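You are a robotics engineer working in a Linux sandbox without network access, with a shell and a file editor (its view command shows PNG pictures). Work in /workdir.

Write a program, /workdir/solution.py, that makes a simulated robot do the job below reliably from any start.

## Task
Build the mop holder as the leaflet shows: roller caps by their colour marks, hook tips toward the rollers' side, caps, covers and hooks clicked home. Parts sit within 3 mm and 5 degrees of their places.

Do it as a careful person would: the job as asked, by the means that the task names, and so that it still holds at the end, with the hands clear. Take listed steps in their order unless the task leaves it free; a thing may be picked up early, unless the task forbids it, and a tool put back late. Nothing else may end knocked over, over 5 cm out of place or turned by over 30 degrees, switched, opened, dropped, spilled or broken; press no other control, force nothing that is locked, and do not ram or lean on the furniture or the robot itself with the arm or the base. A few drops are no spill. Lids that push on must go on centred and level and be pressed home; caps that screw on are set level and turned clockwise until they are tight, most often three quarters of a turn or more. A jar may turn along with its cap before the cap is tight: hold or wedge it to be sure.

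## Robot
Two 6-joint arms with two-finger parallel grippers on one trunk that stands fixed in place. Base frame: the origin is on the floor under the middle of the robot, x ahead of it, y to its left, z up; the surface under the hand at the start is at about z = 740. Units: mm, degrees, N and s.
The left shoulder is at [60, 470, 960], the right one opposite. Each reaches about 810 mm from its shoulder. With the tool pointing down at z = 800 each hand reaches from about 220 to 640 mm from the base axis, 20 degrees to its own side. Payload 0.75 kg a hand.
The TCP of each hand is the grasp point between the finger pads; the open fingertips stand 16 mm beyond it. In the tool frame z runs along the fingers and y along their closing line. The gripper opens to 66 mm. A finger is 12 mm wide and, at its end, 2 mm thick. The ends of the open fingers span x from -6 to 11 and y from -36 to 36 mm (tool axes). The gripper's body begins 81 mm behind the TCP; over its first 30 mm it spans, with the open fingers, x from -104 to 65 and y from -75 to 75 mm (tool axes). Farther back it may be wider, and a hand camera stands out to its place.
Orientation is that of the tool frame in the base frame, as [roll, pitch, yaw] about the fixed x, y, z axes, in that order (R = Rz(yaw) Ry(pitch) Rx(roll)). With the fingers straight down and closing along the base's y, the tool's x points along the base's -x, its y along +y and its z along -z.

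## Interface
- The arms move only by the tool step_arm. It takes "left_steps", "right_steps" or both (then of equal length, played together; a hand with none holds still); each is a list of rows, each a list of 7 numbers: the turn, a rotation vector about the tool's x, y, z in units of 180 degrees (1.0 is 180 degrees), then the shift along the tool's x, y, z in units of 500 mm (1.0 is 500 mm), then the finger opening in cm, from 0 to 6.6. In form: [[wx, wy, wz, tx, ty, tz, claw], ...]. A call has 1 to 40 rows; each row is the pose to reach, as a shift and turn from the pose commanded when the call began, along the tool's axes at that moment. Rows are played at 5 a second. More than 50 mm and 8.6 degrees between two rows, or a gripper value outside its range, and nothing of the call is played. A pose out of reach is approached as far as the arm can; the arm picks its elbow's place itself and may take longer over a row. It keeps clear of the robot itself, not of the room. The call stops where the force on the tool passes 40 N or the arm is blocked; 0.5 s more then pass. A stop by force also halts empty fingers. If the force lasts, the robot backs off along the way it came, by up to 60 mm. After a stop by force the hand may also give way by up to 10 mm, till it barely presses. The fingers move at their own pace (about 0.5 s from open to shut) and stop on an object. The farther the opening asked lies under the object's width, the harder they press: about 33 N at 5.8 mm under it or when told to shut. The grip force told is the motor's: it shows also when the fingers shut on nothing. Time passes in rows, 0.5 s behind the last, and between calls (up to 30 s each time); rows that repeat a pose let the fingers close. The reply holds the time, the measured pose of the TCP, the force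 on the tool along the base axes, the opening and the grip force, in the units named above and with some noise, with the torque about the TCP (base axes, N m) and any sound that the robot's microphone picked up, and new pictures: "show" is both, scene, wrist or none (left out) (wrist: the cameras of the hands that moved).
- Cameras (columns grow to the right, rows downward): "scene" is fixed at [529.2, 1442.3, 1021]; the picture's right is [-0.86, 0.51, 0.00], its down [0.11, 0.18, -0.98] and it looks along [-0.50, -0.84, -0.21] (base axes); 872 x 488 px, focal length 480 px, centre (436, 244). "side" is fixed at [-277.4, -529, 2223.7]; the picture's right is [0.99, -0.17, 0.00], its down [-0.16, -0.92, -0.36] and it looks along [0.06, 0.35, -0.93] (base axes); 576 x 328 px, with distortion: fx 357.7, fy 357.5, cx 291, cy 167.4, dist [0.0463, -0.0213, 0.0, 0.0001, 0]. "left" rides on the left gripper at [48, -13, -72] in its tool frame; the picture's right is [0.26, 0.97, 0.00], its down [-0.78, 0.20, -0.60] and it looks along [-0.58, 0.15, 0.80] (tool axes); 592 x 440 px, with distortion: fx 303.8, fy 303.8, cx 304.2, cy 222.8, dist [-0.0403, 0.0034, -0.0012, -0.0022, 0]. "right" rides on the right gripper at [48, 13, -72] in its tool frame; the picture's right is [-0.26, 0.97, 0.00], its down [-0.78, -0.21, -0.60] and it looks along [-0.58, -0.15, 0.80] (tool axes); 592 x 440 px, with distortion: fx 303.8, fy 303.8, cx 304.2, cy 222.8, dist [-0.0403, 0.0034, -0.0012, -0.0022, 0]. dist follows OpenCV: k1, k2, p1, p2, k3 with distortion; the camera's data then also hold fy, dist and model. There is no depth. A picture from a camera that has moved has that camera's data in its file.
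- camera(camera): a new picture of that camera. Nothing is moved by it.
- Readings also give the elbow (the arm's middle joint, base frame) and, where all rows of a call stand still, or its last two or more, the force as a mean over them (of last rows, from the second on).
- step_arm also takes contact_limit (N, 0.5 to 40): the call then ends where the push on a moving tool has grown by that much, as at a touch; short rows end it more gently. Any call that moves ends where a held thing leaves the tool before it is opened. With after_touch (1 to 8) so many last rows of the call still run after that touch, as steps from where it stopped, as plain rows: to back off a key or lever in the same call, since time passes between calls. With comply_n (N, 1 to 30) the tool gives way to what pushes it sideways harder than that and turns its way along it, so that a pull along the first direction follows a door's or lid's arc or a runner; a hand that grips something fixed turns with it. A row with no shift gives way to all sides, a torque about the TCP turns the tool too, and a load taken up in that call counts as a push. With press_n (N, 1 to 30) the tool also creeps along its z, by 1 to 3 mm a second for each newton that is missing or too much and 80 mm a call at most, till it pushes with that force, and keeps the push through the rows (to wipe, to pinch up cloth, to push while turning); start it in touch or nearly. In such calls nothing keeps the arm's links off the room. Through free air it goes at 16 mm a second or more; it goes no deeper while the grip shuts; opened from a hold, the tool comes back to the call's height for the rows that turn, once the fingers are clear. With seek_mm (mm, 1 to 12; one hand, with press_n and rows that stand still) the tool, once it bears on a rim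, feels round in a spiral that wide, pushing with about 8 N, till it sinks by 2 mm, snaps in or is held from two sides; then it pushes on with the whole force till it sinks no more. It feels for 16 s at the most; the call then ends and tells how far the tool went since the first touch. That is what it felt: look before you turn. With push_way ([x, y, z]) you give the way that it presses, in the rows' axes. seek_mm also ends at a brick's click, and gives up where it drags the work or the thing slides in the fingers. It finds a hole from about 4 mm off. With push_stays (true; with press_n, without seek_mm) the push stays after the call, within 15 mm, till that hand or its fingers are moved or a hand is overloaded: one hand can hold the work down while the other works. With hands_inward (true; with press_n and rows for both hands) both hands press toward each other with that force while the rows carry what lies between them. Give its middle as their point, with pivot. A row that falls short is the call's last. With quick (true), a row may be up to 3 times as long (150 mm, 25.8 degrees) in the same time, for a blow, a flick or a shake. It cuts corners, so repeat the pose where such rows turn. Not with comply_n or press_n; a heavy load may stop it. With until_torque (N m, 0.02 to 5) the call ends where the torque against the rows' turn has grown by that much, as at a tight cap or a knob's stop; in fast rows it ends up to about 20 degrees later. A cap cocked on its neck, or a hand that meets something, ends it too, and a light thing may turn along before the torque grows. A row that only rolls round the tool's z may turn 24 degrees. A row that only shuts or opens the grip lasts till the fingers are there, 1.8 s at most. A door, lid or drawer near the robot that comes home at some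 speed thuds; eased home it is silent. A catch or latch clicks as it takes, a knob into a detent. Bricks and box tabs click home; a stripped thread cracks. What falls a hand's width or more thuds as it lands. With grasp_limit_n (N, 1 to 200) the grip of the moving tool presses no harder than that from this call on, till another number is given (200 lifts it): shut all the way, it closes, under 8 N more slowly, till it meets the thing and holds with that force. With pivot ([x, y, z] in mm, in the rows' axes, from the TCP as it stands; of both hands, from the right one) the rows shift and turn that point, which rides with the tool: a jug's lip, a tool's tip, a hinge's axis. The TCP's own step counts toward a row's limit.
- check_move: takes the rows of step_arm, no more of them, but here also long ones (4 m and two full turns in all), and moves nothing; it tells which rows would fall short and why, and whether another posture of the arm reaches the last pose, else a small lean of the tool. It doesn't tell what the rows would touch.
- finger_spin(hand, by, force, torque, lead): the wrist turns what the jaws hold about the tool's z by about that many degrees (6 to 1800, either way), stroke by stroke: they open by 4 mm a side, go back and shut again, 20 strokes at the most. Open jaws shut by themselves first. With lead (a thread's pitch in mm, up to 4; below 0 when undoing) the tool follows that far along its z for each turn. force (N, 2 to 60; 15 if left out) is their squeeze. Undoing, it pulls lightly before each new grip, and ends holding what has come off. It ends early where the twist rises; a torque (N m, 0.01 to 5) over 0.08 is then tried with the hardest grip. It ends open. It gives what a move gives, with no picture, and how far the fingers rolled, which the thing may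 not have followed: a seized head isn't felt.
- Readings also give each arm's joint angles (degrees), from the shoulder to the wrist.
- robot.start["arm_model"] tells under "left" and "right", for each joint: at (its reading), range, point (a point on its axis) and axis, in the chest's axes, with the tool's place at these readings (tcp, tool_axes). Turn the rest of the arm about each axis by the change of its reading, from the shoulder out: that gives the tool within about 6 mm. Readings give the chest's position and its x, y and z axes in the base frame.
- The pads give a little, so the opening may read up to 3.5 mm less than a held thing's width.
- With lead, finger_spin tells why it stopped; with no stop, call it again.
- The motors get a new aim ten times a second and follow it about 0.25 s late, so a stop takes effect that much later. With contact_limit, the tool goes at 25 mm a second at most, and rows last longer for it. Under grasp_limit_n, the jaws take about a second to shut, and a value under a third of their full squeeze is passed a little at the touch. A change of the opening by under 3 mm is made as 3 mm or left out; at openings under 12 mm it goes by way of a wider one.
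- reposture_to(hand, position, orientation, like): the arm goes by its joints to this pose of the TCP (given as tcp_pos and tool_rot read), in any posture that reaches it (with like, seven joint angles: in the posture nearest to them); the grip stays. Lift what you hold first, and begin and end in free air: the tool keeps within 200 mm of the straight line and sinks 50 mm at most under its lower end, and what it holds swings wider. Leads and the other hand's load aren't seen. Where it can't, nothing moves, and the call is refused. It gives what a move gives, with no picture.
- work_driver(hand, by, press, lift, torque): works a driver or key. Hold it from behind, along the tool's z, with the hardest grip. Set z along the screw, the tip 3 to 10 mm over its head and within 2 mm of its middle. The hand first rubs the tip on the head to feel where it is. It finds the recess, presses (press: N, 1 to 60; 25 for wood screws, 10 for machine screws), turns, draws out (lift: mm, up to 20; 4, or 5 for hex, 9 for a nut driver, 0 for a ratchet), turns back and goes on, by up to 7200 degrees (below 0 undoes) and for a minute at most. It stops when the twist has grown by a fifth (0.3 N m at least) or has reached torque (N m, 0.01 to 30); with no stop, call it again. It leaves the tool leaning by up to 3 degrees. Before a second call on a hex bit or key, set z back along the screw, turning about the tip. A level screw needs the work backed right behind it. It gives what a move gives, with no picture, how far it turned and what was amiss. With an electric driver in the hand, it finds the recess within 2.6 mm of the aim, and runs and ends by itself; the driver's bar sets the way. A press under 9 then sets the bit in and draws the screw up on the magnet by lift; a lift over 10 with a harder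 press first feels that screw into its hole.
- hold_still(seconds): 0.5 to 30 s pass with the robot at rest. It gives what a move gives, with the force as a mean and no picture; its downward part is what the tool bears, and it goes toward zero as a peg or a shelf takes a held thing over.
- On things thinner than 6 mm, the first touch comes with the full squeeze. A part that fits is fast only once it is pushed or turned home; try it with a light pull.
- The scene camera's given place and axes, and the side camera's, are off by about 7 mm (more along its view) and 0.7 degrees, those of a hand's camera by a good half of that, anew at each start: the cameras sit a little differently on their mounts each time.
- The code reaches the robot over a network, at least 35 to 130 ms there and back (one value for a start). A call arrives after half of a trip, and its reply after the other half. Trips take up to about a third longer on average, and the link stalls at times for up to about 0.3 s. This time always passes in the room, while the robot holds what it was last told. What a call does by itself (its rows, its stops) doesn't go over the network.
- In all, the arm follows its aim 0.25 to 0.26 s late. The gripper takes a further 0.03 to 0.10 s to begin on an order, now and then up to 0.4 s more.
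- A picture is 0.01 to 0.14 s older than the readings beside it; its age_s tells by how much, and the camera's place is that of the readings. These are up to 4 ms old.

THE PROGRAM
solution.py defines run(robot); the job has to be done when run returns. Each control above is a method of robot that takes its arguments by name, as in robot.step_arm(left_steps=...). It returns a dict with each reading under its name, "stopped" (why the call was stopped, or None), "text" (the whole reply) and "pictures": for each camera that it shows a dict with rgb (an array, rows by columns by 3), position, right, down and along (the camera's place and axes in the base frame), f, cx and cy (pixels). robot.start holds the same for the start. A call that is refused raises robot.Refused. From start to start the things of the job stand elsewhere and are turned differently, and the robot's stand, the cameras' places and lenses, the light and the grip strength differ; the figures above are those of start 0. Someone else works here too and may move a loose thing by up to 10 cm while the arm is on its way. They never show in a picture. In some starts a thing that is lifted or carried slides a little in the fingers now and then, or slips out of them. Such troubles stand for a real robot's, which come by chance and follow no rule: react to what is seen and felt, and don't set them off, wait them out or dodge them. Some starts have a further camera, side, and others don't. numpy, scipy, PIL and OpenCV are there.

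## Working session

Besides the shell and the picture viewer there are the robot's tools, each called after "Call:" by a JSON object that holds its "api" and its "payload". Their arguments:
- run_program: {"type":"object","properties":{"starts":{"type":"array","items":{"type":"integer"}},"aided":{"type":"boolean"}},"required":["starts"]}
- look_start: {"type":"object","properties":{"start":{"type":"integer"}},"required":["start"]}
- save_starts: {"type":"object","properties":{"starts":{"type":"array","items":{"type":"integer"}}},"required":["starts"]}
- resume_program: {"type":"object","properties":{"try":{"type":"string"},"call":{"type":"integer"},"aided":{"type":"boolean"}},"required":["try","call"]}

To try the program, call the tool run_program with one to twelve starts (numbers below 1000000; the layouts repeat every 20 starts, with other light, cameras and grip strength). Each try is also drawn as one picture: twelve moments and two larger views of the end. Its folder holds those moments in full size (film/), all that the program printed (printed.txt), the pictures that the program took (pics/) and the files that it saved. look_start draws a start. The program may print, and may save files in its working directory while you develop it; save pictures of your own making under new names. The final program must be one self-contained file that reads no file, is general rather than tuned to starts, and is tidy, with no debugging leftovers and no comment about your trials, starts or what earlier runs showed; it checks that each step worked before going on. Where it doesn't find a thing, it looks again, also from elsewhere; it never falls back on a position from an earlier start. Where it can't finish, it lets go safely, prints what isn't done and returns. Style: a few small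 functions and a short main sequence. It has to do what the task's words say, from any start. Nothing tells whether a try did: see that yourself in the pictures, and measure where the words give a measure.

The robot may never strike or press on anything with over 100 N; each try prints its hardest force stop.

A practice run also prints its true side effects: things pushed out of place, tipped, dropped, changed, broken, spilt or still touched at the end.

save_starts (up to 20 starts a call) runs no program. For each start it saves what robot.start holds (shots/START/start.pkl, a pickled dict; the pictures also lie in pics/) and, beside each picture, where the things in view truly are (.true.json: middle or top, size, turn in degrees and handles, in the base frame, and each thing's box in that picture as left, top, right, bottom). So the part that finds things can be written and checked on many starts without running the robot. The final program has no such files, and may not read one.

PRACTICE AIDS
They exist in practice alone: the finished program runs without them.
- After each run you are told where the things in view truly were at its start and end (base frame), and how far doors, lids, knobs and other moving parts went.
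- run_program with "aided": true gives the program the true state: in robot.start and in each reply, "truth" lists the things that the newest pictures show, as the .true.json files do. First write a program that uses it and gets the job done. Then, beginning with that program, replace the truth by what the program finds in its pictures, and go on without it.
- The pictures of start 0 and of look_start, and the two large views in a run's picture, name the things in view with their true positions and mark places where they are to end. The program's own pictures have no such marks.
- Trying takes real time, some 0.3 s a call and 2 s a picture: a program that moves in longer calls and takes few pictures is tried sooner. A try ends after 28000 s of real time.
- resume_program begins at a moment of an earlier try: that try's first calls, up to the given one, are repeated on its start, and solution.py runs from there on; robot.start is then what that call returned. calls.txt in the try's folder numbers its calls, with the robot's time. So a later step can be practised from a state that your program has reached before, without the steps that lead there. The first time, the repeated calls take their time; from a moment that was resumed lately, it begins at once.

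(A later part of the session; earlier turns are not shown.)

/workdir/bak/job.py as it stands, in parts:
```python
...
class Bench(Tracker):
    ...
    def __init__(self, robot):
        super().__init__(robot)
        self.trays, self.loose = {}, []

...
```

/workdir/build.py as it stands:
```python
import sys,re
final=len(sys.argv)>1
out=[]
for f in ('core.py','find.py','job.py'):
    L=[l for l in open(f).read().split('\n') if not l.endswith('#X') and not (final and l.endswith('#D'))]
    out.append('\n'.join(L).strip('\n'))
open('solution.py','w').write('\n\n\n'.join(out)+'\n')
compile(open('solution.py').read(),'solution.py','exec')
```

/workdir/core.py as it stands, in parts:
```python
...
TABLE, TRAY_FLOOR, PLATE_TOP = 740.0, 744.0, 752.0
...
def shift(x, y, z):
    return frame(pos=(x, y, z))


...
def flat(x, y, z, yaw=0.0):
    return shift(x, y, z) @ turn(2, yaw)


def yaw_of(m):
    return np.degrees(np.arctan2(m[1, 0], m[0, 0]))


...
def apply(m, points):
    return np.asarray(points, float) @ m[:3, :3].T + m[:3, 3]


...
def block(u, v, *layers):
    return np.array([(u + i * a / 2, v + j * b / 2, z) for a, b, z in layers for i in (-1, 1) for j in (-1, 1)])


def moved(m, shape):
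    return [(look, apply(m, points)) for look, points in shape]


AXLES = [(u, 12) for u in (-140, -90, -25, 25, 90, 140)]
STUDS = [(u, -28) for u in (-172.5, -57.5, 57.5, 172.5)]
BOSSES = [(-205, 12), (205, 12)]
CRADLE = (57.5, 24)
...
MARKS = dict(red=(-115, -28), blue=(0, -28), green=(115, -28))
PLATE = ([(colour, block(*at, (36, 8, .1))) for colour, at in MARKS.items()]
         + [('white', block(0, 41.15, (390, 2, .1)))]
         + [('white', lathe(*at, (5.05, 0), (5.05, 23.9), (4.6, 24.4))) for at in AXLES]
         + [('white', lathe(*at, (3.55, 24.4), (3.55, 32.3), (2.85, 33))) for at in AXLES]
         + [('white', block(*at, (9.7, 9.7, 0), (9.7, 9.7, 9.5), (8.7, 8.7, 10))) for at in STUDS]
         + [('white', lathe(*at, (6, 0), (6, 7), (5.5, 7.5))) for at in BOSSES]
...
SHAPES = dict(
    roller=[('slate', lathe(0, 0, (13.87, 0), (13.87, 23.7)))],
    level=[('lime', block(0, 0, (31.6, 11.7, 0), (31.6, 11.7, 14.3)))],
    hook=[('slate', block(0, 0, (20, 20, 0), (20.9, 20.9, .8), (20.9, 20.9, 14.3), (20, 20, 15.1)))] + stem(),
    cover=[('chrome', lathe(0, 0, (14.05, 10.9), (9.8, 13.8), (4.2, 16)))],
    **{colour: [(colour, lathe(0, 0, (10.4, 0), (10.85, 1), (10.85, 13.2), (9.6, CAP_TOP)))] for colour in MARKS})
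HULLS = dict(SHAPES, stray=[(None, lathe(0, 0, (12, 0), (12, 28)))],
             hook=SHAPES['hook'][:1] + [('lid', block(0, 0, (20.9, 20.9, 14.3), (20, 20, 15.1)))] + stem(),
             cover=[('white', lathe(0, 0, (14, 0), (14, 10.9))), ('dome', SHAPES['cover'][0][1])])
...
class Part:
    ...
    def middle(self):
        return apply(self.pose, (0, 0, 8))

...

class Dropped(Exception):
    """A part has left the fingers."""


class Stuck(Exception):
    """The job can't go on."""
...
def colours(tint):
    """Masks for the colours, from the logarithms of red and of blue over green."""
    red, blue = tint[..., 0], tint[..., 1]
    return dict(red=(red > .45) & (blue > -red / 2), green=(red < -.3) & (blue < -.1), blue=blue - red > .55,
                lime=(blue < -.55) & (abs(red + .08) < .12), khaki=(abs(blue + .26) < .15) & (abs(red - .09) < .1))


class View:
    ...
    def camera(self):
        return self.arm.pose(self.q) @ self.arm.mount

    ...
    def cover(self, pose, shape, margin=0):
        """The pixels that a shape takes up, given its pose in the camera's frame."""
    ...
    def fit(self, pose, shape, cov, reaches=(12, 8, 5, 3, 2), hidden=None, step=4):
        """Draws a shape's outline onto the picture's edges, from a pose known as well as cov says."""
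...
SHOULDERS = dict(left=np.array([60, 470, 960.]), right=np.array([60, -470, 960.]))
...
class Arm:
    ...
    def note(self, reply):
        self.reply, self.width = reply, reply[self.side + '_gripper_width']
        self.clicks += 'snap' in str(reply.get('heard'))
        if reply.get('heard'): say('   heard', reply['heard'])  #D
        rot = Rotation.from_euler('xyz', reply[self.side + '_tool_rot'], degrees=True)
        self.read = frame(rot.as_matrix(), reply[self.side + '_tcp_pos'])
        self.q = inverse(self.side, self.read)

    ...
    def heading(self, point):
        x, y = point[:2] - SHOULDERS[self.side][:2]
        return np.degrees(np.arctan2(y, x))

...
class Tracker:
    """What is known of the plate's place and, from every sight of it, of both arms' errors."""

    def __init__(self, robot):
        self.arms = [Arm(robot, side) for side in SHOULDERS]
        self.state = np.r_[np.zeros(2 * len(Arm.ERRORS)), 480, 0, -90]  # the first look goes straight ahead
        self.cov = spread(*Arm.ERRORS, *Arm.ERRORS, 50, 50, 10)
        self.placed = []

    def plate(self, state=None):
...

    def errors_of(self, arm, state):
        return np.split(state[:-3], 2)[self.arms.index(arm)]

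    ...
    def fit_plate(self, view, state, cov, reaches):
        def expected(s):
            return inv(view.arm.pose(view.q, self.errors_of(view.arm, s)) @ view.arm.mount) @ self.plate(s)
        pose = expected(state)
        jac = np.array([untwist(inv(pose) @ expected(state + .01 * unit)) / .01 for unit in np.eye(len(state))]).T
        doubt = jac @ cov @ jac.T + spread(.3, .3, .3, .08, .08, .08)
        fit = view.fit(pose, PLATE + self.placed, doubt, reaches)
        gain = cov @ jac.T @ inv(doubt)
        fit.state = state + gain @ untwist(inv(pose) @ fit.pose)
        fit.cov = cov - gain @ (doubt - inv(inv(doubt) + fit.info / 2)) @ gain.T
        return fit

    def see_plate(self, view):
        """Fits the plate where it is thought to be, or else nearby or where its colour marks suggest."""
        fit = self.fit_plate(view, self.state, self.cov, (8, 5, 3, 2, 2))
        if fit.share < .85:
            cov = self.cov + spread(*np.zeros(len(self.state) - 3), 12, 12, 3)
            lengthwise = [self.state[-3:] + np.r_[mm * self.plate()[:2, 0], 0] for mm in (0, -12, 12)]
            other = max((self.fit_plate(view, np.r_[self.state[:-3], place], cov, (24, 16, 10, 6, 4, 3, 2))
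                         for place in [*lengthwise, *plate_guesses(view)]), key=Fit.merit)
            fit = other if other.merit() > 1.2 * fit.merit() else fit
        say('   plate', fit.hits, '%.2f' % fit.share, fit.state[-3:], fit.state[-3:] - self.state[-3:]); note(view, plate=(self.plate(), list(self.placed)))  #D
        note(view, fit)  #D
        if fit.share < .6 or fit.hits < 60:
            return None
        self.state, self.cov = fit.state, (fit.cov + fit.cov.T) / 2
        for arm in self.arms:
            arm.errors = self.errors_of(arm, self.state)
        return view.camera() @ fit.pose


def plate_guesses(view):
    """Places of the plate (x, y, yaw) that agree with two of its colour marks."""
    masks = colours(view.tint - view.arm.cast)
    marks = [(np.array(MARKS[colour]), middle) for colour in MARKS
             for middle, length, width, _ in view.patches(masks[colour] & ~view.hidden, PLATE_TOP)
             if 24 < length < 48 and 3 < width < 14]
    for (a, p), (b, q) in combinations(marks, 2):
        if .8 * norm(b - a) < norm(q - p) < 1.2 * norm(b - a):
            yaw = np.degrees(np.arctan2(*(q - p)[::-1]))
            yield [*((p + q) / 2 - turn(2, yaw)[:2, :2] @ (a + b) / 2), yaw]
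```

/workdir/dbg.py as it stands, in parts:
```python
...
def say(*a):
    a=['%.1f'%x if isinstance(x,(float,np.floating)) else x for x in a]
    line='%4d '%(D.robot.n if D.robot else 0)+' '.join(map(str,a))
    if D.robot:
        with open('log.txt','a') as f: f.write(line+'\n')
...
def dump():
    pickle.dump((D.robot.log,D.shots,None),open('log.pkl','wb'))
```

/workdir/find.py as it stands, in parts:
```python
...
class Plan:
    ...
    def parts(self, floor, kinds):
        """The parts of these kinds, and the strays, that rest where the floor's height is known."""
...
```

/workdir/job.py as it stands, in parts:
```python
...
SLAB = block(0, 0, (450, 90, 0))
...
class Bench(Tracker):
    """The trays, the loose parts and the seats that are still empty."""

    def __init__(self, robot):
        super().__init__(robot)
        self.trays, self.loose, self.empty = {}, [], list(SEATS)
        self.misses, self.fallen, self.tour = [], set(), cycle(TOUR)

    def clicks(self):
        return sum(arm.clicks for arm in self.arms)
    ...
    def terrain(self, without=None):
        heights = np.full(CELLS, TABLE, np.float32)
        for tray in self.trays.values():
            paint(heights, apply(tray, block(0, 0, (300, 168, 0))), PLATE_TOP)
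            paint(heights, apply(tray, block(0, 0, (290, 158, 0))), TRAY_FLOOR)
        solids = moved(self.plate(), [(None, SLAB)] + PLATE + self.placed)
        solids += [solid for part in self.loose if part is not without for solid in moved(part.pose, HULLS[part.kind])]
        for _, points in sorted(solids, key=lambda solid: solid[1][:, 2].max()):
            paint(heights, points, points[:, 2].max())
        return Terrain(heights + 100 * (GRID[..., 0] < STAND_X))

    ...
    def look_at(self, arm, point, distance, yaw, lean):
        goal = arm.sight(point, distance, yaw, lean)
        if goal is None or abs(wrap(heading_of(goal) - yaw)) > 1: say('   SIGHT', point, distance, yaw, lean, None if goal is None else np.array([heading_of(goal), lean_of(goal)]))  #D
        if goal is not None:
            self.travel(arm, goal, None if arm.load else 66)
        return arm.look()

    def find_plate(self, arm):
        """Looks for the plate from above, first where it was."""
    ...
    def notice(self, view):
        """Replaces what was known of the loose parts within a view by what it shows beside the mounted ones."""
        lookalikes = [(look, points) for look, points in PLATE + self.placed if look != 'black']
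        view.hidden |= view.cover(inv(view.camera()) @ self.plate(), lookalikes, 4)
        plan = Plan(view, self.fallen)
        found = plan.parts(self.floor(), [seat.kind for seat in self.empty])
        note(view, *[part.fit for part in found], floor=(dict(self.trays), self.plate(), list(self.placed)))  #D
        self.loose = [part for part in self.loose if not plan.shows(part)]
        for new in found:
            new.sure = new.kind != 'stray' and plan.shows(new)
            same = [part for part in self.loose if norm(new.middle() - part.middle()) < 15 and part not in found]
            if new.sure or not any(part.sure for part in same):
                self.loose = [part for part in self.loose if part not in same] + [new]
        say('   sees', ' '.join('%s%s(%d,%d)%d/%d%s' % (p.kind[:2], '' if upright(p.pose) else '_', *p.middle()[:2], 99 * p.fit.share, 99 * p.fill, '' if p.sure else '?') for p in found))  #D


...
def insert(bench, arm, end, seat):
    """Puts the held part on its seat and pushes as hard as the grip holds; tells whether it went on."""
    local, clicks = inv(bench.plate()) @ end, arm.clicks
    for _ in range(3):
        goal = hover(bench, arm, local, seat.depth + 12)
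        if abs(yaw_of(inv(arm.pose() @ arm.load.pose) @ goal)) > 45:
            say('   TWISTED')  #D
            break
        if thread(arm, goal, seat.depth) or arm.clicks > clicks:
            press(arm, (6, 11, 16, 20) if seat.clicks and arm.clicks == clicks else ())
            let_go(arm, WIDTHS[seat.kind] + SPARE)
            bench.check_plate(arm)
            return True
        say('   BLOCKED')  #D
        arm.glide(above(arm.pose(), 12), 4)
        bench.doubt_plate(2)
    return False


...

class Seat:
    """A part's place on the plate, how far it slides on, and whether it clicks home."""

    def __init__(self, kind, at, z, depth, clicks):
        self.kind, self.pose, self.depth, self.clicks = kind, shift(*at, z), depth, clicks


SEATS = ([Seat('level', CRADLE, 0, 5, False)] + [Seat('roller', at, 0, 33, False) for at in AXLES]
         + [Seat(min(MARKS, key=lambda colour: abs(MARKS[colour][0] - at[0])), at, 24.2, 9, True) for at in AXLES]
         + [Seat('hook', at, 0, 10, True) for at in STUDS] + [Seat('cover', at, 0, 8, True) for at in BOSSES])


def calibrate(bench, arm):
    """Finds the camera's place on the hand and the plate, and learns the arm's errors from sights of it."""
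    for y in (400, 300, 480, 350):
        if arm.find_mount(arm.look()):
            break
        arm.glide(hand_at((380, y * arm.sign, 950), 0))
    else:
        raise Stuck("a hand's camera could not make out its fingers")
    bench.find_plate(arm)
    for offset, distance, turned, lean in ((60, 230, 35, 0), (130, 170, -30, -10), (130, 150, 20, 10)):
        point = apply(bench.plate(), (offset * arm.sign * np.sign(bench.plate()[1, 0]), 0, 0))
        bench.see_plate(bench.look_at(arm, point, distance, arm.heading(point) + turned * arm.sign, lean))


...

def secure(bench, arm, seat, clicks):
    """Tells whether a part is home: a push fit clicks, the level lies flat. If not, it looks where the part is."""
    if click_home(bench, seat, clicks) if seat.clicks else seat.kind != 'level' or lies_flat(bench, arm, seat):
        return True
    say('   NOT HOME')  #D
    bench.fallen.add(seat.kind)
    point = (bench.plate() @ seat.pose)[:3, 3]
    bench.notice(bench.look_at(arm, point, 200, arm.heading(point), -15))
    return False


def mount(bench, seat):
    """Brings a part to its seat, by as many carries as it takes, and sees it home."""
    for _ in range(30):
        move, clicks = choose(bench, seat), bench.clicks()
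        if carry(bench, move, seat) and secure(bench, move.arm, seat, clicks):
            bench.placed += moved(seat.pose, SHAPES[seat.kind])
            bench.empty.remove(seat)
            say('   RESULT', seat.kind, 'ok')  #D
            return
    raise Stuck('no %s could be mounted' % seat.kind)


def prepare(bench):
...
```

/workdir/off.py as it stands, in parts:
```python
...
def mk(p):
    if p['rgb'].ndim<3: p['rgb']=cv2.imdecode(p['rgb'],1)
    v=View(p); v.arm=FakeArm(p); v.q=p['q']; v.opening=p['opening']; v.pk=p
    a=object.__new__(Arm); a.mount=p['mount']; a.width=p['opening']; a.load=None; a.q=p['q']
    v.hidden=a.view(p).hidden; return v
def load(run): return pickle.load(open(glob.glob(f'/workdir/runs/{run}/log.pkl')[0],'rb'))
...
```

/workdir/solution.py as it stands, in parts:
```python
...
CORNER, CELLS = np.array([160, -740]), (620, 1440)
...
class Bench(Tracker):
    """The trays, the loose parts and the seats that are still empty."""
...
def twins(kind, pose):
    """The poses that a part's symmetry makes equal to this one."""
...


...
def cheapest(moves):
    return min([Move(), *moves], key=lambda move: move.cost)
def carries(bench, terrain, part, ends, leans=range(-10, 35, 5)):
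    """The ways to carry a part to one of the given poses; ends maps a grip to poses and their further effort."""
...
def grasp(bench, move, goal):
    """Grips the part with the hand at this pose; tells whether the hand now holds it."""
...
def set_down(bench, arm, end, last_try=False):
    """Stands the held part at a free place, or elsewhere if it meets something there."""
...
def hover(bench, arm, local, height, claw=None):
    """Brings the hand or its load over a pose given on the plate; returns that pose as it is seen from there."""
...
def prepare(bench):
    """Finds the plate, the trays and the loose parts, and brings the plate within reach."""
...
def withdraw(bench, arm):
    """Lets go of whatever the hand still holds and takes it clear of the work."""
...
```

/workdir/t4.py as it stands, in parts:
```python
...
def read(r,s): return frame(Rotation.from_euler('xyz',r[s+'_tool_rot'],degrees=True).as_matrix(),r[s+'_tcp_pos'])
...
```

```bash
cd /workdir && python3 - <<'E'
def rep(s,a,b):
    assert s.count(a)==1,(s.count(a),a); return s.replace(a,b)
c=open('core.py').read(); j=open('job.py').read()
i0=j.index('class Seat:'); i1=j.index('def calibrate(')
j=j[:i0]+j[i1:]
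c=rep(c,'class Dropped(Exception):','''class Seat:
    """A part's place on the plate, how far it slides on, whether it clicks home, and the seat beneath it."""

    def __init__(self, kind, at, z, depth, clicks, beneath=None):
        self.kind, self.pose, self.depth, self.clicks, self.beneath = kind, shift(*at, z), depth, clicks, beneath


LEVEL_SEAT = Seat('level', CRADLE, 0, 5, False)
ROLLER_SEATS = [Seat('roller', at, 0, 33, False) for at in AXLES]
CAP_SEATS = [Seat(min(MARKS, key=lambda colour: abs(MARKS[colour][0] - at[0])), at, 24.2, 9, True, roller)
             for at, roller in zip(AXLES, ROLLER_SEATS)]
SEATS = [LEVEL_SEAT, *ROLLER_SEATS, *CAP_SEATS, *[Seat('hook', at, 0, 10, True) for at in STUDS],
         *[Seat('cover', at, 0, 8, True) for at in BOSSES]]


class Dropped(Exception):''')
c=rep(c,'''    """What is known of the plate's place and, from every sight of it, of both arms' errors."""''',
 '''    """What is known of the plate's place and its empty seats and, from every sight of it, of both arms' errors."""''')
c=rep(c,'        self.placed = []\n','        self.empty, self.last_view = list(SEATS), None\n')
c=rep(c,'    def errors_of(self','''    def built(self):
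        """The plate's shape with the parts that are mounted."""
        return sum((moved(seat.pose, SHAPES[seat.kind]) for seat in SEATS if seat not in self.empty), PLATE)

    def errors_of(self''')
c=rep(c,'view.fit(pose, PLATE + self.placed, doubt','view.fit(pose, self.built(), doubt')
c=rep(c,'list(self.placed)','self.built()[len(PLATE):]')
c=rep(c,'        self.state, self.cov = fit.state, (fit.cov + fit.cov.T) / 2\n','        self.state, self.cov, self.last_view = fit.state, (fit.cov + fit.cov.T) / 2, view\n')
c=rep(c,'''        return view.camera() @ fit.pose
''','''        return view.camera() @ fit.pose

    def looks_empty(self, seat):
        """Whether the last sight of the plate showed the plate's own shade where a seat's part should be."""
        view = self.last_view
        pose = inv(view.camera()) @ self.plate()
        area = view.cover(pose @ seat.pose, SHAPES[seat.kind])
        around = view.cover(pose, [(None, block(seat.pose[0, 3], 0, (80, 80, 0)))]) & ~view.cover(pose, self.built())
        part, plate = (view.smooth[mask & ~view.hidden] + 8 for mask in (area, around))
        if min(len(part), len(plate)) < 100:
            return False
        say('   shade', seat.kind, len(part), len(plate), 100 * np.log(np.median(part, 0) / np.median(plate, 0)))  #D
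        return abs(np.log(np.median(part, 0) / np.median(plate, 0))).max() < .35
''')
j=rep(j,'''    """The trays, the loose parts and the seats that are still empty."""''','''    """The trays and the loose parts."""''')
j=rep(j,'self.trays, self.loose, self.empty = {}, [], list(SEATS)','self.trays, self.loose = {}, []')
j=rep(j,'[(None, SLAB)] + PLATE + self.placed','[(None, SLAB)] + self.built()')
j=rep(j,'in PLATE + self.placed if','in self.built() if')
j=rep(j,'list(self.placed)','self.built()[len(PLATE):]')
j=rep(j,'''        if abs(yaw_of(inv(arm.pose() @ arm.load.pose) @ goal)) > 45:
''','''        twisted = abs(yaw_of(inv(arm.pose() @ arm.load.pose) @ goal)) > 45
        if twisted or seat.beneath and bench.looks_empty(seat.beneath):
''')
j=rep(j,'''def secure(bench, arm, seat, clicks):''','''def look_round(bench, arm, seat):
    """Looks on and beside the plate for a part that is not on its seat."""
    bench.fallen.add(seat.kind)
    point = (bench.plate() @ seat.pose)[:3, 3]
    bench.notice(bench.look_at(arm, point, 200, arm.heading(point), -15))


def secure(bench, arm, seat, clicks):''')
j=rep(j,'''    say('   NOT HOME')  #D
    bench.fallen.add(seat.kind)
    point = (bench.plate() @ seat.pose)[:3, 3]
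    bench.notice(bench.look_at(arm, point, 200, arm.heading(point), -15))
''','''    say('   NOT HOME')  #D
    look_round(bench, arm, seat)
''')
j=rep(j,'''            bench.placed += moved(seat.pose, SHAPES[seat.kind])
''','')
j=rep(j,'''            return
    raise Stuck('no %s could be mounted' % seat.kind)
''','''            return
        if move.final and seat.beneath:
            restore(bench, seat.beneath)
    raise Stuck('no %s could be mounted' % seat.kind)


def restore(bench, seat):
    """Looks whether a part that only rests on its seat is still there, and mounts it anew if not."""
    point = (bench.plate() @ seat.pose)[:3, 3]
    arm = min(bench.arms, key=lambda arm: norm(point - SHOULDERS[arm.side]))
    if bench.see_plate(bench.look_at(arm, point, 185, arm.heading(point), -10)) is None:
        bench.find_plate(arm)
    if bench.looks_empty(seat):
        say('   GONE', seat.kind)  #D
        bench.empty.insert(0, seat)
        look_round(bench, arm, seat)
        mount(bench, seat)
''')
j=rep(j,'''            mount(bench, seat)
        note(''','''            mount(bench, seat)
        restore(bench, LEVEL_SEAT)
        note(''')
open('core.py','w').write(c); open('job.py','w').write(j)
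E
cat > /tmp/bare2.py <<'E'
import sys; sys.path.insert(0,'/workdir')
from off import *
from job import *
import core, os
got=[]
core.say=lambda *a: got.append((a[2],a[3],abs(a[4]).max()))
res={}
def test(tag,run,k,v,plate,placed,seat):
    t=object.__new__(Tracker); t.last_view=v; t.plate=lambda: plate; t.built=lambda: PLATE+placed+moved(seat.pose,SHAPES[seat.kind])
    got.clear(); t.looks_empty(seat)
    res.setdefault(tag,[]).append((got[0][2] if got else np.nan,run,k,got[0][0] if got else 0))
for f in sorted(glob.glob('/workdir/runs/0[23]*/log.pkl')):
    run=f.split('/')[-2]
    if run<'027' or run in('029_start116',): continue
    for k,p in load(run)[1]:
        if 'plate' not in p: continue
        plate,placed=p['plate']; cam=inv(plate)@p['cam']
        if 'held' in p and p['kind'] in ('roller',*MARKS):
            v=mk(p); loc=(inv(plate)@v.arm.pose()@p['held'])[:3,3]
            s=min(ROLLER_SEATS,key=lambda s:norm(loc[:2]-s.pose[:2,3]))
            if norm(loc[:2]-s.pose[:2,3])>8 or loc[2]>60: continue
            v.hidden|=v.cover(inv(p['mount'])@p['held'],HULLS[p['kind']],4)
            test('bare, roller held' if p['kind']=='roller' else 'bare, cap held' if run<'037' and run>'036' else 'roller on',run,k,v,plate,placed,s)
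        elif 'held' not in p and run[:3] in('031','032','033','037'):
            d=cam[:3,3]-LEVEL_SEAT.pose[:3,3]
            if norm(d[:2])<.8*d[2] and d[2]<300:
                test('level on' if placed else 'no level',run,k,mk(p),plate,placed,LEVEL_SEAT)
for tag,L in res.items():
    a=np.array([x[0] for x in L]); print(tag,len(a),np.isnan(a).sum(),np.nanpercentile(a,[0,1,5,50,95,99,100]))
    print('    ',[(round(x[0]),*x[1:]) for x in L if (x[0]<50 if ' on' in tag else x[0]>28)][:14])
E
python3 /tmp/bare2.py
```

```text
bare, roller held 432 0 [ 1.2  2.9  4.2 10.  19.4 32.3 44.2]
     [(38, '027_start112', 244, 689), (33, '031_start206', 254, 1059), (44, '031_start212', 262, 426), (41, '032_start312', 234, 870), (28, '033_start486', 259, 1482), (31, '033_start636', 263, 2268), (35, '037_start1046', 244, 1209)]
roller on 431 0 [  0.6  71.   77.6  93.1 102.8 105.4 110.7]
     [(12, '030_start135', 926, 3710), (1, '030_start141', 740, 5699)]
no level 240 8 [  0.5   1.2   3.3  24.6 111.7 121.9 123.2]
     [(49, '031_start201', 5, 699), (92, '031_start201', 107, 2253), (45, '031_start204', 6, 716), (34, '031_start204', 23, 3138), (79, '031_start204', 164, 2313), (111, '031_start205', 139, 2035), (51, '031_start206', 5, 690), (94, '031_start206', 138, 2451), (36, '031_start207', 5, 662), (77, '031_start207', 112, 2510), (33, '031_start208', 16, 351), (111, '031_start208', 107, 2194), (45, '031_start209', 6, 718), (116, '031_start209', 140, 1921)]
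level on 380 110 [ 17.2  35.1  44.6  71.9  96.5 108.8 127.8]
     [(44, '031_start201', 572, 1022), (44, '031_start206', 695, 2731), (23, '031_start207', 504, 1880), (45, '031_start208', 561, 1047), (45, '031_start208', 582, 975), (47, '031_start212', 512, 1561), (46, '031_start213', 645, 512), (42, '032_start300', 666, 869), (47, '032_start302', 661, 1187), (36, '032_start305', 705, 110), (44, '032_start311', 586, 847), (17, '032_start318', 525, 1946), (47, '032_start318', 639, 735), (37, '032_start319', 666, 1201)]
bare, cap held 21 0 [ 3.1  3.2  3.3  7.3 12.6 13.8 14.1]
     []
```

```bash
cd /workdir && python3 - <<'E'
c=open('core.py').read()
i0=c.index('    def looks_empty'); i1=c.index('def plate_guesses')
c=c[:i0]+'''    def looks_empty(self, seat):
        """Whether the last sight of the plate showed a seat without the level's lime or a roller's dark shade."""
        view = self.last_view
        pose = inv(view.camera()) @ self.plate()
        area = view.cover(pose @ seat.pose, SHAPES[seat.kind]) & ~view.hidden
        around = view.cover(pose, [(None, block(seat.pose[0, 3], 0, (80, 80, 0)))]) & ~view.hidden
        if area.sum() < 100:
            return False
        dark = view.smooth.mean(2) < .6 * np.percentile(view.smooth[around | area], 65)
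        matching = colours(view.tint - view.arm.cast)['lime'] if seat.kind == 'level' else dark
        say('   shade', seat.kind, area.sum(), 100 * matching[area].mean())  #D
        return matching[area].mean() < .3


'''+c[i1:]
open('core.py','w').write(c)
E
sed -i 's/got.append((a\[2\],a\[3\],abs(a\[4\]).max()))/got.append((a[2],0,a[3]))/; s/x\[0\]>28/x[0]>22/' /tmp/bare2.py; python3 /tmp/bare2.py
```

```text
bare, roller held 432 0 [ 0.   0.   0.   2.1 18.8 32.5 57. ]
     [(22, '027_start104', 298, np.int64(3558)), (24, '027_start105', 296, np.int64(3348)), (34, '027_start112', 244, np.int64(689)), (24, '029_start115', 246, np.int64(2703)), (24, '030_start135', 370, np.int64(2645)), (23, '031_start206', 254, np.int64(1059)), (57, '031_start212', 262, np.int64(426)), (30, '031_start216', 256, np.int64(2529)), (41, '032_start312', 234, np.int64(870)), (23, '032_start317', 246, np.int64(3410)), (22, '033_start486', 259, np.int64(1482)), (35, '033_start636', 263, np.int64(2268)), (26, '033_start657', 259, np.int64(3114)), (24, '035_start934', 285, np.int64(3392))]
roller on 431 0 [  1.4  66.8  82.2  89.8  99.1 100.  100. ]
     [(3, '030_start135', 926, np.int64(3710)), (1, '030_start141', 740, np.int64(5699))]
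no level 240 8 [ 0.   0.   0.   0.  89.2 90.7 91.5]
     [(89, '031_start201', 107, np.int64(2253)), (91, '031_start204', 164, np.int64(2313)), (85, '031_start205', 139, np.int64(2035)), (88, '031_start206', 138, np.int64(2451)), (80, '031_start207', 112, np.int64(2510)), (88, '031_start208', 107, np.int64(2194)), (87, '031_start209', 140, np.int64(1921)), (87, '031_start212', 146, np.int64(1953)), (90, '031_start213', 104, np.int64(2128)), (80, '031_start215', 105, np.int64(2137)), (86, '031_start216', 112, np.int64(2079)), (84, '032_start300', 112, np.int64(2236)), (88, '032_start302', 130, np.int64(2609)), (86, '032_start303', 112, np.int64(2144))]
level on 380 110 [  0.   12.3  25.8  78.1  92.5  93.4 100. ]
     [(25, '031_start201', 572, np.int64(1022)), (34, '031_start204', 812, np.int64(3169)), (45, '031_start207', 504, np.int64(1880)), (40, '031_start208', 561, np.int64(1047)), (41, '031_start208', 582, np.int64(975)), (45, '031_start212', 547, np.int64(1556)), (31, '031_start213', 645, np.int64(512)), (11, '031_start215', 671, np.int64(588)), (43, '031_start216', 405, np.int64(223)), (19, '032_start300', 666, np.int64(869)), (26, '032_start302', 661, np.int64(1187)), (47, '032_start303', 789, np.int64(3204)), (14, '032_start305', 705, np.int64(110)), (18, '032_start311', 586, np.int64(847))]
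bare, cap held 21 0 [ 0.   0.   0.   2.2  9.8 10.2 10.4]
     []
```

```bash
cd /workdir && python3 - <<'E'
c=open('core.py').read()
i0=c.index('    def looks_empty'); i1=c.index('def plate_guesses')
c=c[:i0]+'''    def looks_empty(self, seat):
        """Whether the last sight of the plate showed a seat without the level's lime or a roller's dark shade."""
        view = self.last_view
        pose = inv(view.camera()) @ self.plate()
        area = view.cover(pose @ seat.pose, SHAPES[seat.kind]) & ~view.hidden
        around = view.cover(pose, [(None, block(seat.pose[0, 3], 0, (80, 80, 0)))]) & ~view.hidden
        if area.sum() < 100:
            return False
        say('   shade', seat.kind, area.sum(), 100 * colours(view.tint - view.arm.cast)['lime'][area].mean(), 100 * np.median(view.smooth[area]) / np.percentile(view.smooth[around | area], 65))  #D
        if seat.kind == 'level':
            return colours(view.tint - view.arm.cast)['lime'][area].mean() < .15
        return np.median(view.smooth[area]) > .6 * np.percentile(view.smooth[around | area], 65)


'''+c[i1:]
open('core.py','w').write(c)
E
cat > /tmp/steal.py <<'E'


def steal(bench, seat, rng):
    terrain, part = bench.terrain(), Part(seat.kind, bench.plate() @ seat.pose)
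    want_plate = rng.random() < .5
    for k in range(400):
        a, d = rng.uniform(0, 2 * np.pi), rng.uniform(25, 100)
        xy = part.pose[:2, 3] + d * np.array([np.cos(a), np.sin(a)])
        loc = apply(inv(bench.plate()), (*xy, 0))
        i, j = np.round(xy - CORNER).astype(int)
        on = abs(loc[1]) < 35 and abs(loc[0]) < 210
        if on != want_plate and k < 300:
            continue
        if (terrain.gaps[3, i, j] if on else terrain.gaps[0, i, j]) < 19:
            continue
        end = flat(*xy, PLATE_TOP if on else TABLE, rng.uniform(0, 360))
        move = cheapest(carries(bench, terrain, part, lambda grip: [(t, 0) for t in twins(seat.kind, end)]))
        if move.cost < 40:
            break
    say('STEAL', seat.kind, seat.pose[:2, 3], 'to', loc[:2], move.cost)
    if move.arm and grasp(bench, move, hover(bench, move.arm, seat.pose @ move.grip, 45, 66)):
        set_down(bench, move.arm, move.end, True)
        bench.loose = [p for p in bench.loose if norm(p.middle()[:2] - xy) > 20]
        say('STOLEN')


def run(robot):
    rng = np.random.default_rng(int(abs(robot.start['left_tcp_pos'][0]) * 10 + abs(robot.start['right_force'][0]) * 1000))
    robot = Rec(robot)
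    bench = Bench(robot)
    try:
        prepare(bench)
        picks = sorted(rng.choice(6, 2, replace=False))
        for seat in [LEVEL_SEAT] + [ROLLER_SEATS[k] for k in sorted({*picks, 3, 4})]:
            mount(bench, seat)
        for k in sorted({*picks, 3, 4}):
            if k in picks:
                steal(bench, ROLLER_SEATS[k], rng)
            mount(bench, CAP_SEATS[k])
        restore(bench, LEVEL_SEAT)
        steal(bench, LEVEL_SEAT, rng)
        restore(bench, LEVEL_SEAT)
        say('END')
    except (Stuck, robot.Refused) as reason:
        say('Not done', reason)
    finally:
        dump()
    for arm in bench.arms:
        withdraw(bench, arm)
E
python3 build.py && cat /tmp/steal.py >> solution.py
```

```text
(no output)
```

Call:
{"api": "run_program", "payload": {"starts": [2301,2303,2308,2314,2317,2320]}}

```text
start 2301: the program ran to its end; ended at 885 s after 700 calls; force stops 0; side effects: none; picture: runs/058_start2301/film.png
truly, at the start (base frame, mm): mop holder plate middle [548.0, 15.0, 763.0], turned -100.0 degrees; rubber roller middle [319.0, 407.0, 756.0], turned 63.0 degrees; rubber roller middle [340.0, 350.0, 756.0], turned 97.0 degrees; rubber roller middle [346.0, 301.0, 756.0], turned 97.0 degrees; rubber roller middle [422.0, 408.0, 756.0], turned 103.0 degrees; rubber roller middle [400.0, 358.0, 756.0], turned 97.0 degrees; rubber roller middle [406.0, 308.0, 756.0], turned 97.0 degrees; spirit level middle [535.0, -268.0, 751.0], turned -19.0 degrees; red roller cap middle [533.0, 424.0, 752.0], turned 97.0 degrees; red roller cap middle [473.0, 417.0, 752.0], turned 97.0 degrees; blue roller cap middle [511.0, 330.0, 752.0], turned -149.0 degrees; blue roller cap middle [466.0, 306.0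, 752.0], turned 162.0 degrees; green roller cap middle [566.0, 383.0, 752.0], turned -136.0 degrees; green roller cap middle [481.0, 381.0, 752.0], turned -160.0 degrees; cloth hook middle [330.0, -292.0, 766.0], turned -82.0 degrees; cloth hook middle [333.0, -372.0, 766.0], turned -98.0 degrees
truly, at the end (base frame, mm): mop holder plate middle [377.0, 14.0, 763.0], turned -91.0 degrees; rubber roller middle [318.0, 408.0, 756.0], turned 63.0 degrees; rubber roller middle [391.0, 104.0, 764.0], turned 66.0 degrees; rubber roller middle [387.0, -76.0, 764.0], turned -66.0 degrees; rubber roller middle [388.0, -11.0, 764.0], turned -17.0 degrees; rubber roller middle [447.0, 112.0, 752.0], turned 119.0 degrees; rubber roller middle [390.0, 39.0, 764.0], turned 146.0 degrees; spirit level middle [399.0, -44.0, 759.0], turned -92.0 degrees; red roller cap middle [392.0, 104.0, 784.0], turned 51.0 degrees; red roller cap middle [472.0, 418.0, 752.0], turned 97.0 degrees; blue roller cap middle [390.0, 39.0, 784.0], turned -138.0 degrees; blue roller cap middle [389.0, -11.0, 784.0], turned 176.0 degrees; green roller cap middle [565.0, 383.0, 752.0], turned -136.0 degrees; green roller cap middle [387.0, -76.0, 784.0], turned 65.0 degrees; cloth hook middle [330.0, -292.0, 766.0], turned -82.0 degrees; cloth hook middle [333.0, -372.0, 766.0], turned -98.0 degrees

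start 2303: the program ran to its end; ended at 968 s after 748 calls; force stops 0; side effects: none; picture: runs/058_start2303/film.png
truly, at the start (base frame, mm): mop holder plate middle [491.0, -85.0, 763.0], turned 65.0 degrees; rubber roller middle [333.0, 314.0, 756.0], turned 91.0 degrees; rubber roller middle [334.0, 264.0, 756.0], turned 91.0 degrees; rubber roller middle [312.0, 208.0, 756.0], turned 156.0 degrees; rubber roller middle [421.0, 321.0, 756.0], turned 64.0 degrees; rubber roller middle [394.0, 264.0, 756.0], turned 91.0 degrees; rubber roller middle [429.0, 213.0, 756.0], turned -13.0 degrees; spirit level middle [539.0, -507.0, 751.0], turned 179.0 degrees; red roller cap middle [575.0, 329.0, 752.0], turned 44.0 degrees; red roller cap middle [501.0, 327.0, 752.0], turned -108.0 degrees; blue roller cap middle [573.0, 217.0, 752.0], turned 85.0 degrees; blue roller cap middle [474.0, 215.0, 752.0], turned 91.0 degrees; green roller cap middle [562.0, 264.0, 752.0], turned -114.0 degrees; green roller cap middle [474.0, 265.0, 752.0], turned 91.0 degrees; cloth hook middle [372.0, -371.0, 755.0], turned 81.0 degrees; cloth hook middle [447.0, -364.0, 755.0], turned -155.0 degrees
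truly, at the end (base frame, mm): mop holder plate middle [374.0, -78.0, 763.0], turned 90.0 degrees; rubber roller middle [332.0, 315.0, 756.0], turned 90.0 degrees; rubber roller middle [362.0, -167.0, 764.0], turned -14.0 degrees; rubber roller middle [362.0, 13.0, 764.0], turned 89.0 degrees; rubber roller middle [362.0, -53.0, 764.0], turned -41.0 degrees; rubber roller middle [398.0, -193.0, 764.0], turned -1.0 degrees; rubber roller middle [362.0, -103.0, 764.0], turned -153.0 degrees; spirit level middle [350.0, -21.0, 759.0], turned -90.0 degrees; red roller cap middle [574.0, 330.0, 752.0], turned 44.0 degrees; red roller cap middle [362.0, -168.0, 784.0], turned -105.0 degrees; blue roller cap middle [362.0, -53.0, 784.0], turned 56.0 degrees; blue roller cap middle [362.0, -103.0, 784.0], turned 15.0 degrees; green roller cap middle [362.0, 12.0, 784.0], turned -159.0 degrees; green roller cap middle [473.0, 266.0, 752.0], turned 90.0 degrees; cloth hook middle [372.0, -371.0, 755.0], turned 67.0 degrees; cloth hook middle [380.0, -472.0, 755.0], turned -28.0 degrees

start 2308: the program ran to its end; ended at 735 s after 571 calls; force stops 0; side effects: none; picture: runs/058_start2308/film.png
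truly, at the start (base frame, mm): mop holder plate middle [458.0, 36.0, 763.0], turned -118.0 degrees; rubber roller middle [312.0, 436.0, 756.0], turned -16.0 degrees; rubber roller middle [324.0, 384.0, 756.0], turned 89.0 degrees; rubber roller middle [350.0, 319.0, 756.0], turned -116.0 degrees; rubber roller middle [384.0, 434.0, 756.0], turned 89.0 degrees; rubber roller middle [420.0, 384.0, 756.0], turned 173.0 degrees; rubber roller middle [404.0, 330.0, 756.0], turned -40.0 degrees; spirit level middle [462.0, -433.0, 747.0], turned 148.0 degrees; red roller cap middle [565.0, 424.0, 752.0], turned 1.0 degrees; red roller cap middle [464.0, 433.0, 752.0], turned 89.0 degrees; blue roller cap middle [523.0, 332.0, 752.0], turned 89.0 degrees; blue roller cap middle [484.0, 311.0, 752.0], turned -93.0 degrees; green roller cap middle [524.0, 382.0, 752.0], turned 89.0 degrees; green roller cap middle [464.0, 383.0, 752.0], turned 89.0 degrees; cloth hook middle [348.0, -257.0, 755.0], turned 11.0 degrees; cloth hook middle [345.0, -400.0, 755.0], turned 35.0 degrees
truly, at the end (base frame, mm): mop holder plate middle [373.0, 34.0, 763.0], turned -88.0 degrees; rubber roller middle [312.0, 436.0, 756.0], turned -16.0 degrees; rubber roller middle [323.0, 384.0, 756.0], turned 89.0 degrees; rubber roller middle [350.0, 319.0, 756.0], turned -116.0 degrees; rubber roller middle [389.0, -105.0, 764.0], turned 145.0 degrees; rubber roller middle [386.0, 10.0, 764.0], turned 69.0 degrees; rubber roller middle [387.0, -55.0, 764.0], turned -66.0 degrees; spirit level middle [398.0, -22.0, 759.0], turned 92.0 degrees; red roller cap middle [565.0, 424.0, 752.0], turned 1.0 degrees; red roller cap middle [464.0, 433.0, 752.0], turned 89.0 degrees; blue roller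 cap middle [386.0, 10.0, 784.0], turned 47.0 degrees; blue roller cap middle [484.0, 311.0, 752.0], turned -93.0 degrees; green roller cap middle [387.0, -55.0, 784.0], turned -20.0 degrees; green roller cap middle [389.0, -105.0, 784.0], turned 16.0 degrees; cloth hook middle [348.0, -257.0, 755.0], turned 11.0 degrees; cloth hook middle [345.0, -400.0, 755.0], turned 35.0 degrees

start 2314: the program ran to its end; ended at 1117 s after 888 calls; force stops 0; side effects: none; picture: runs/058_start2314/film.png
truly, at the start (base frame, mm): mop holder plate middle [505.0, -24.0, 763.0], turned 51.0 degrees; rubber roller middle [388.0, 390.0, 756.0], turned 90.0 degrees; rubber roller middle [387.0, 340.0, 756.0], turned 90.0 degrees; rubber roller middle [387.0, 290.0, 756.0], turned 90.0 degrees; rubber roller middle [448.0, 390.0, 756.0], turned 90.0 degrees; rubber roller middle [447.0, 340.0, 756.0], turned 90.0 degrees; rubber roller middle [427.0, 225.0, 752.0], turned -39.0 degrees; spirit level middle [595.0, -348.0, 751.0], turned 22.0 degrees; red roller cap middle [600.0, 404.0, 752.0], turned -60.0 degrees; red roller cap middle [530.0, 409.0, 752.0], turned 57.0 degrees; blue roller cap middle [605.0, 269.0, 752.0], turned 68.0 degrees; blue roller cap middle [513.0, 293.0, 752.0], turned -143.0 degrees; green roller cap middle [587.0, 338.0, 752.0], turned 90.0 degrees; green roller cap middle [527.0, 339.0, 752.0], turned 90.0 degrees; cloth hook middle [416.0, -357.0, 755.0], turned -55.0 degrees; cloth hook middle [398.0, -413.0, 755.0], turned 144.0 degrees
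truly, at the end (base frame, mm): mop holder plate middle [416.0, -16.0, 763.0], turned 90.0 degrees; rubber roller middle [390.0, 389.0, 756.0], turned 90.0 degrees; rubber roller middle [389.0, 339.0, 756.0], turned 90.0 degrees; rubber roller middle [403.0, 75.0, 764.0], turned 45.0 degrees; rubber roller middle [403.0, -106.0, 764.0], turned -16.0 degrees; rubber roller middle [404.0, 9.0, 764.0], turned 105.0 degrees; rubber roller middle [404.0, -41.0, 764.0], turned -62.0 degrees; spirit level middle [447.0, 98.0, 759.0], turned -53.0 degrees; red roller cap middle [404.0, -106.0, 784.0], turned -43.0 degrees; red roller cap middle [532.0, 408.0, 752.0], turned 57.0 degrees; blue roller cap middle [404.0, 9.0, 784.0], turned 97.0 degrees; blue roller cap middle [404.0, -41.0, 784.0], turned 127.0 degrees; green roller cap middle [590.0, 338.0, 752.0], turned 90.0 degrees; green roller cap middle [403.0, 74.0, 784.0], turned 60.0 degrees; cloth hook middle [416.0, -357.0, 755.0], turned -49.0 degrees; cloth hook middle [398.0, -413.0, 755.0], turned 138.0 degrees

start 2317: the program ran to its end; ended at 1050 s after 812 calls; force stops 0; side effects: none; picture: runs/058_start2317/film.png
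truly, at the start (base frame, mm): mop holder plate middle [595.0, -73.0, 763.0], turned -90.0 degrees; rubber roller middle [392.0, 332.0, 756.0], turned 89.0 degrees; rubber roller middle [391.0, 282.0, 756.0], turned 89.0 degrees; rubber roller middle [391.0, 232.0, 756.0], turned 89.0 degrees; rubber roller middle [452.0, 331.0, 756.0], turned 89.0 degrees; rubber roller middle [451.0, 281.0, 756.0], turned 89.0 degrees; rubber roller middle [451.0, 231.0, 756.0], turned 89.0 degrees; spirit level middle [605.0, -425.0, 751.0], turned -78.0 degrees; red roller cap middle [633.0, 304.0, 752.0], turned 180.0 degrees; red roller cap middle [499.0, 321.0, 752.0], turned -70.0 degrees; blue roller cap middle [629.0, 251.0, 752.0], turned 0.0 degrees; blue roller cap middle [508.0, 177.0, 748.0], turned -124.0 degrees; green roller cap middle [591.0, 280.0, 752.0], turned 89.0 degrees; green roller cap middle [531.0, 280.0, 752.0], turned 89.0 degrees; cloth hook middle [396.0, -385.0, 766.0], turned -84.0 degrees; cloth hook middle [396.0, -465.0, 766.0], turned -100.0 degrees
truly, at the end (base frame, mm): mop holder plate middle [423.0, -63.0, 763.0], turned -89.0 degrees; rubber roller middle [389.0, 333.0, 756.0], turned 89.0 degrees; rubber roller middle [433.0, 27.0, 764.0], turned 16.0 degrees; rubber roller middle [435.0, -88.0, 764.0], turned 76.0 degrees; rubber roller middle [436.0, -153.0, 764.0], turned 45.0 degrees; rubber roller middle [507.0, 1.0, 752.0], turned 15.0 degrees; rubber roller middle [435.0, -38.0, 764.0], turned 3.0 degrees; spirit level middle [448.0, -120.0, 759.0], turned -89.0 degrees; red roller cap middle [439.0, 310.0, 752.0], turned -140.0 degrees; red roller cap middle [433.0, 27.0, 784.0], turned -101.0 degrees; blue roller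 cap middle [434.0, -38.0, 784.0], turned -15.0 degrees; blue roller cap middle [435.0, -88.0, 784.0], turned 132.0 degrees; green roller cap middle [588.0, 281.0, 752.0], turned 89.0 degrees; green roller cap middle [437.0, -153.0, 784.0], turned 31.0 degrees; cloth hook middle [396.0, -385.0, 766.0], turned -84.0 degrees; cloth hook middle [396.0, -465.0, 766.0], turned -100.0 degrees

start 2320: the program ran to its end; ended at 982 s after 776 calls; force stops 0; side effects: none; picture: runs/058_start2320/film.png
truly, at the start (base frame, mm): mop holder plate middle [427.0, -80.0, 763.0], turned -94.0 degrees; rubber roller middle [290.0, 325.0, 756.0], turned 90.0 degrees; rubber roller middle [290.0, 275.0, 756.0], turned 90.0 degrees; rubber roller middle [290.0, 225.0, 756.0], turned 90.0 degrees; rubber roller middle [365.0, 343.0, 756.0], turned 143.0 degrees; rubber roller middle [335.0, 276.0, 756.0], turned 8.0 degrees; rubber roller middle [350.0, 225.0, 756.0], turned 90.0 degrees; spirit level middle [444.0, -529.0, 747.0], turned 176.0 degrees; red roller cap middle [490.0, 325.0, 752.0], turned 90.0 degrees; red roller cap middle [430.0, 325.0, 752.0], turned 90.0 degrees; blue roller cap middle [495.0, 176.0, 748.0], turned 105.0 degrees; blue roller cap middle [400.0, 213.0, 752.0], turned -95.0 degrees; green roller cap middle [524.0, 270.0, 752.0], turned -152.0 degrees; green roller cap middle [430.0, 275.0, 752.0], turned 90.0 degrees; cloth hook middle [310.0, -377.0, 755.0], turned -173.0 degrees; cloth hook middle [297.0, -437.0, 755.0], turned -122.0 degrees
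truly, at the end (base frame, mm): mop holder plate middle [366.0, -64.0, 763.0], turned -89.0 degrees; rubber roller middle [376.0, 26.0, 764.0], turned -163.0 degrees; rubber roller middle [294.0, 272.0, 756.0], turned 91.0 degrees; rubber roller middle [381.0, -154.0, 764.0], turned 62.0 degrees; rubber roller middle [378.0, -39.0, 764.0], turned 137.0 degrees; rubber roller middle [379.0, -89.0, 764.0], turned -141.0 degrees; rubber roller middle [281.0, 33.0, 752.0], turned 100.0 degrees; spirit level middle [391.0, -121.0, 759.0], turned 91.0 degrees; red roller cap middle [376.0, 26.0, 784.0], turned 47.0 degrees; red roller cap middle [433.0, 324.0, 752.0], turned 91.0 degrees; blue roller cap middle [379.0, -89.0, 784.0], turned 136.0 degrees; blue roller cap middle [378.0, -39.0, 784.0], turned -168.0 degrees; green roller cap middle [380.0, -154.0, 784.0], turned 151.0 degrees; green roller cap middle [379.0, 283.0, 752.0], turned 93.0 degrees; cloth hook middle [310.0, -377.0, 755.0], turned -173.0 degrees; cloth hook middle [297.0, -437.0, 755.0], turned -122.0 degrees
```

```bash
cd /workdir && cp bak/solution_final_054.py solution.py; for d in runs/058*; do echo == $d; grep -E 'STEAL|STOLEN|GONE|END|Not done|shade|STOPPED|DROPPED|NOT HOME' $d/log.txt | sed 's/  */ /g; s/shade roller/r/; s/shade level/L/' | cut -c1-70 | tr '\n' ';'; echo; done
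```

```text
== runs/058_start2301
 278 STEAL roller [-90. 12.] to [-102. 70.5] 25.5; 300 STOLEN; 312 r 2685 0.0 89.0; 336 r 2404 0.0 91.2; 336 GONE roller; 386 r 2407 0.0 31.7; 406 STEAL roller [-25. 12.] to [ -4.7 -23.2] 26.7; 427 STOLEN; 438 r 4450 0.0 98.8; 462 r 2368 0.0 95.4; 462 GONE roller; 535 r 2665 0.0 32.5; 573 r 4408 0.0 28.2; 606 r 5903 0.0 26.7; 632 L 1489 91.2 108.3; 632 STEAL level [57.5 24. ] to [146.8 66. ] 31.4; 653 STOLEN; 656 L 1448 0.0 60.7; 656 GONE level; 697 END;
== runs/058_start2303
 281 STEAL roller [-90. 12.] to [-116.5 -23.7] 25.7; 307 STOLEN; 348 r 3044 0.0 89.6; 373 r 2375 0.0 93.7; 373 GONE roller; 448 r 3171 0.0 37.4; 469 STEAL roller [-25. 12.] to [-22.7 -26.5] 25.2; 492 STOLEN; 509 r 372 0.0 92.6; 534 r 2411 0.0 90.7; 534 GONE roller; 614 r 6389 0.0 34.6; 646 r 5873 5.0 34.8; 705 r 3442 0.0 34.7; 730 L 1505 92.4 142.8; 730 STEAL level [57.5 24. ] to [115.2 -18.6] 34.3; 738 STOPPED left None [348.7 -10.5 768.6]; 746 L 1434 91.6 145.2; 746 END;
== runs/058_start2308
 244 r 4370 0.0 28.1; 267 STEAL roller [90. 12.] to [ 92.9 -71.4] 25.5; 292 STOLEN; 306 r 6730 0.0 88.9; 330 r 2445 0.3 81.8; 330 GONE roller; 376 r 5893 0.0 29.7; 398 STEAL roller [140. 12.] to [133.7 -64.2] 25.9; 422 STOLEN; 461 r 3389 0.0 84.9; 485 r 2363 0.0 85.9; 485 GONE roller; 531 r 2421 0.0 28.4; 555 L 1465 90.6 108.7; 555 STEAL level [57.5 24. ] to [108. 74.3] 36.0; 562 STOPPED right None [399.6 -22.3 768.4]; 569 L 1565 82.2 111.9; 569 END;
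== runs/058_start2314
 289 STEAL roller [-90. 12.] to [-88.3 -26.7] 25.3; 311 STOLEN; 348 r 4597 0.0 87.9; 372 r 2431 0.0 85.9; 372 GONE roller; 446 r 2926 0.0 30.3; 464 STEAL roller [-25. 12.] to [-37.8 90.3] 25.9; 488 STOLEN; 501 r 5864 0.0 93.8; 525 r 2434 0.0 90.2; 525 GONE roller; 575 r 5820 0.0 33.4; 608 r 6290 2.6 35.2; 640 r 3282 0.0 34.5; 667 L 1435 92.8 155.6; 667 STEAL level [57.5 24. ] to [115.5 -29.4] 28.0; 689 STOLEN; 692 L 1419 0.0 74.6; 692 GONE level; 886 Not done no level was found within reach;
== runs/058_start2317
 326 STEAL roller [-90. 12.] to [-109.7 -85.1] 27.9; 350 STOLEN; 363 r 6004 0.0 94.4; 386 r 2605 0.0 91.9; 386 GONE roller; 438 r 4577 0.0 31.4; 455 STEAL roller [-25. 12.] to [-66.9 80.5] 36.3; 480 STOLEN; 494 r 6707 0.0 91.6; 520 r 2498 0.0 89.9; 520 GONE roller; 574 r 5767 0.0 31.8; 662 r 4158 0.0 28.9; 717 r 4177 0.1 29.4; 742 L 1462 92.2 106.5; 742 STEAL level [57.5 24. ] to [46.1 74. ] 32.1; 768 STOLEN; 771 L 1466 0.0 57.8; 771 GONE level; 809 END;
== runs/058_start2320
 271 STEAL roller [-90. 12.] to [-108.6 -85.9] 25.8; 294 STOLEN; 307 r 4533 0.0 90.2; 332 r 2388 0.0 90.5; 332 GONE roller; 377 r 4428 0.0 33.7; 418 STEAL roller [-25. 12.] to [-27.5 -23.2] 26.6; 442 STOLEN; 453 r 4961 0.0 95.1; 478 r 2447 0.0 96.8; 478 GONE roller; 550 r 4460 0.0 30.1; 589 r 2377 0.0 32.5; 599 r 6228 0.4 29.8; 656 r 2879 0.0 31.5; 683 L 1452 91.9 112.3; 683 STEAL level [57.5 24. ] to [-24.9 -30.4] 30.5; 704 STOLEN; 707 L 1509 0.0 63.7; 707 GONE level; 773 END;
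```

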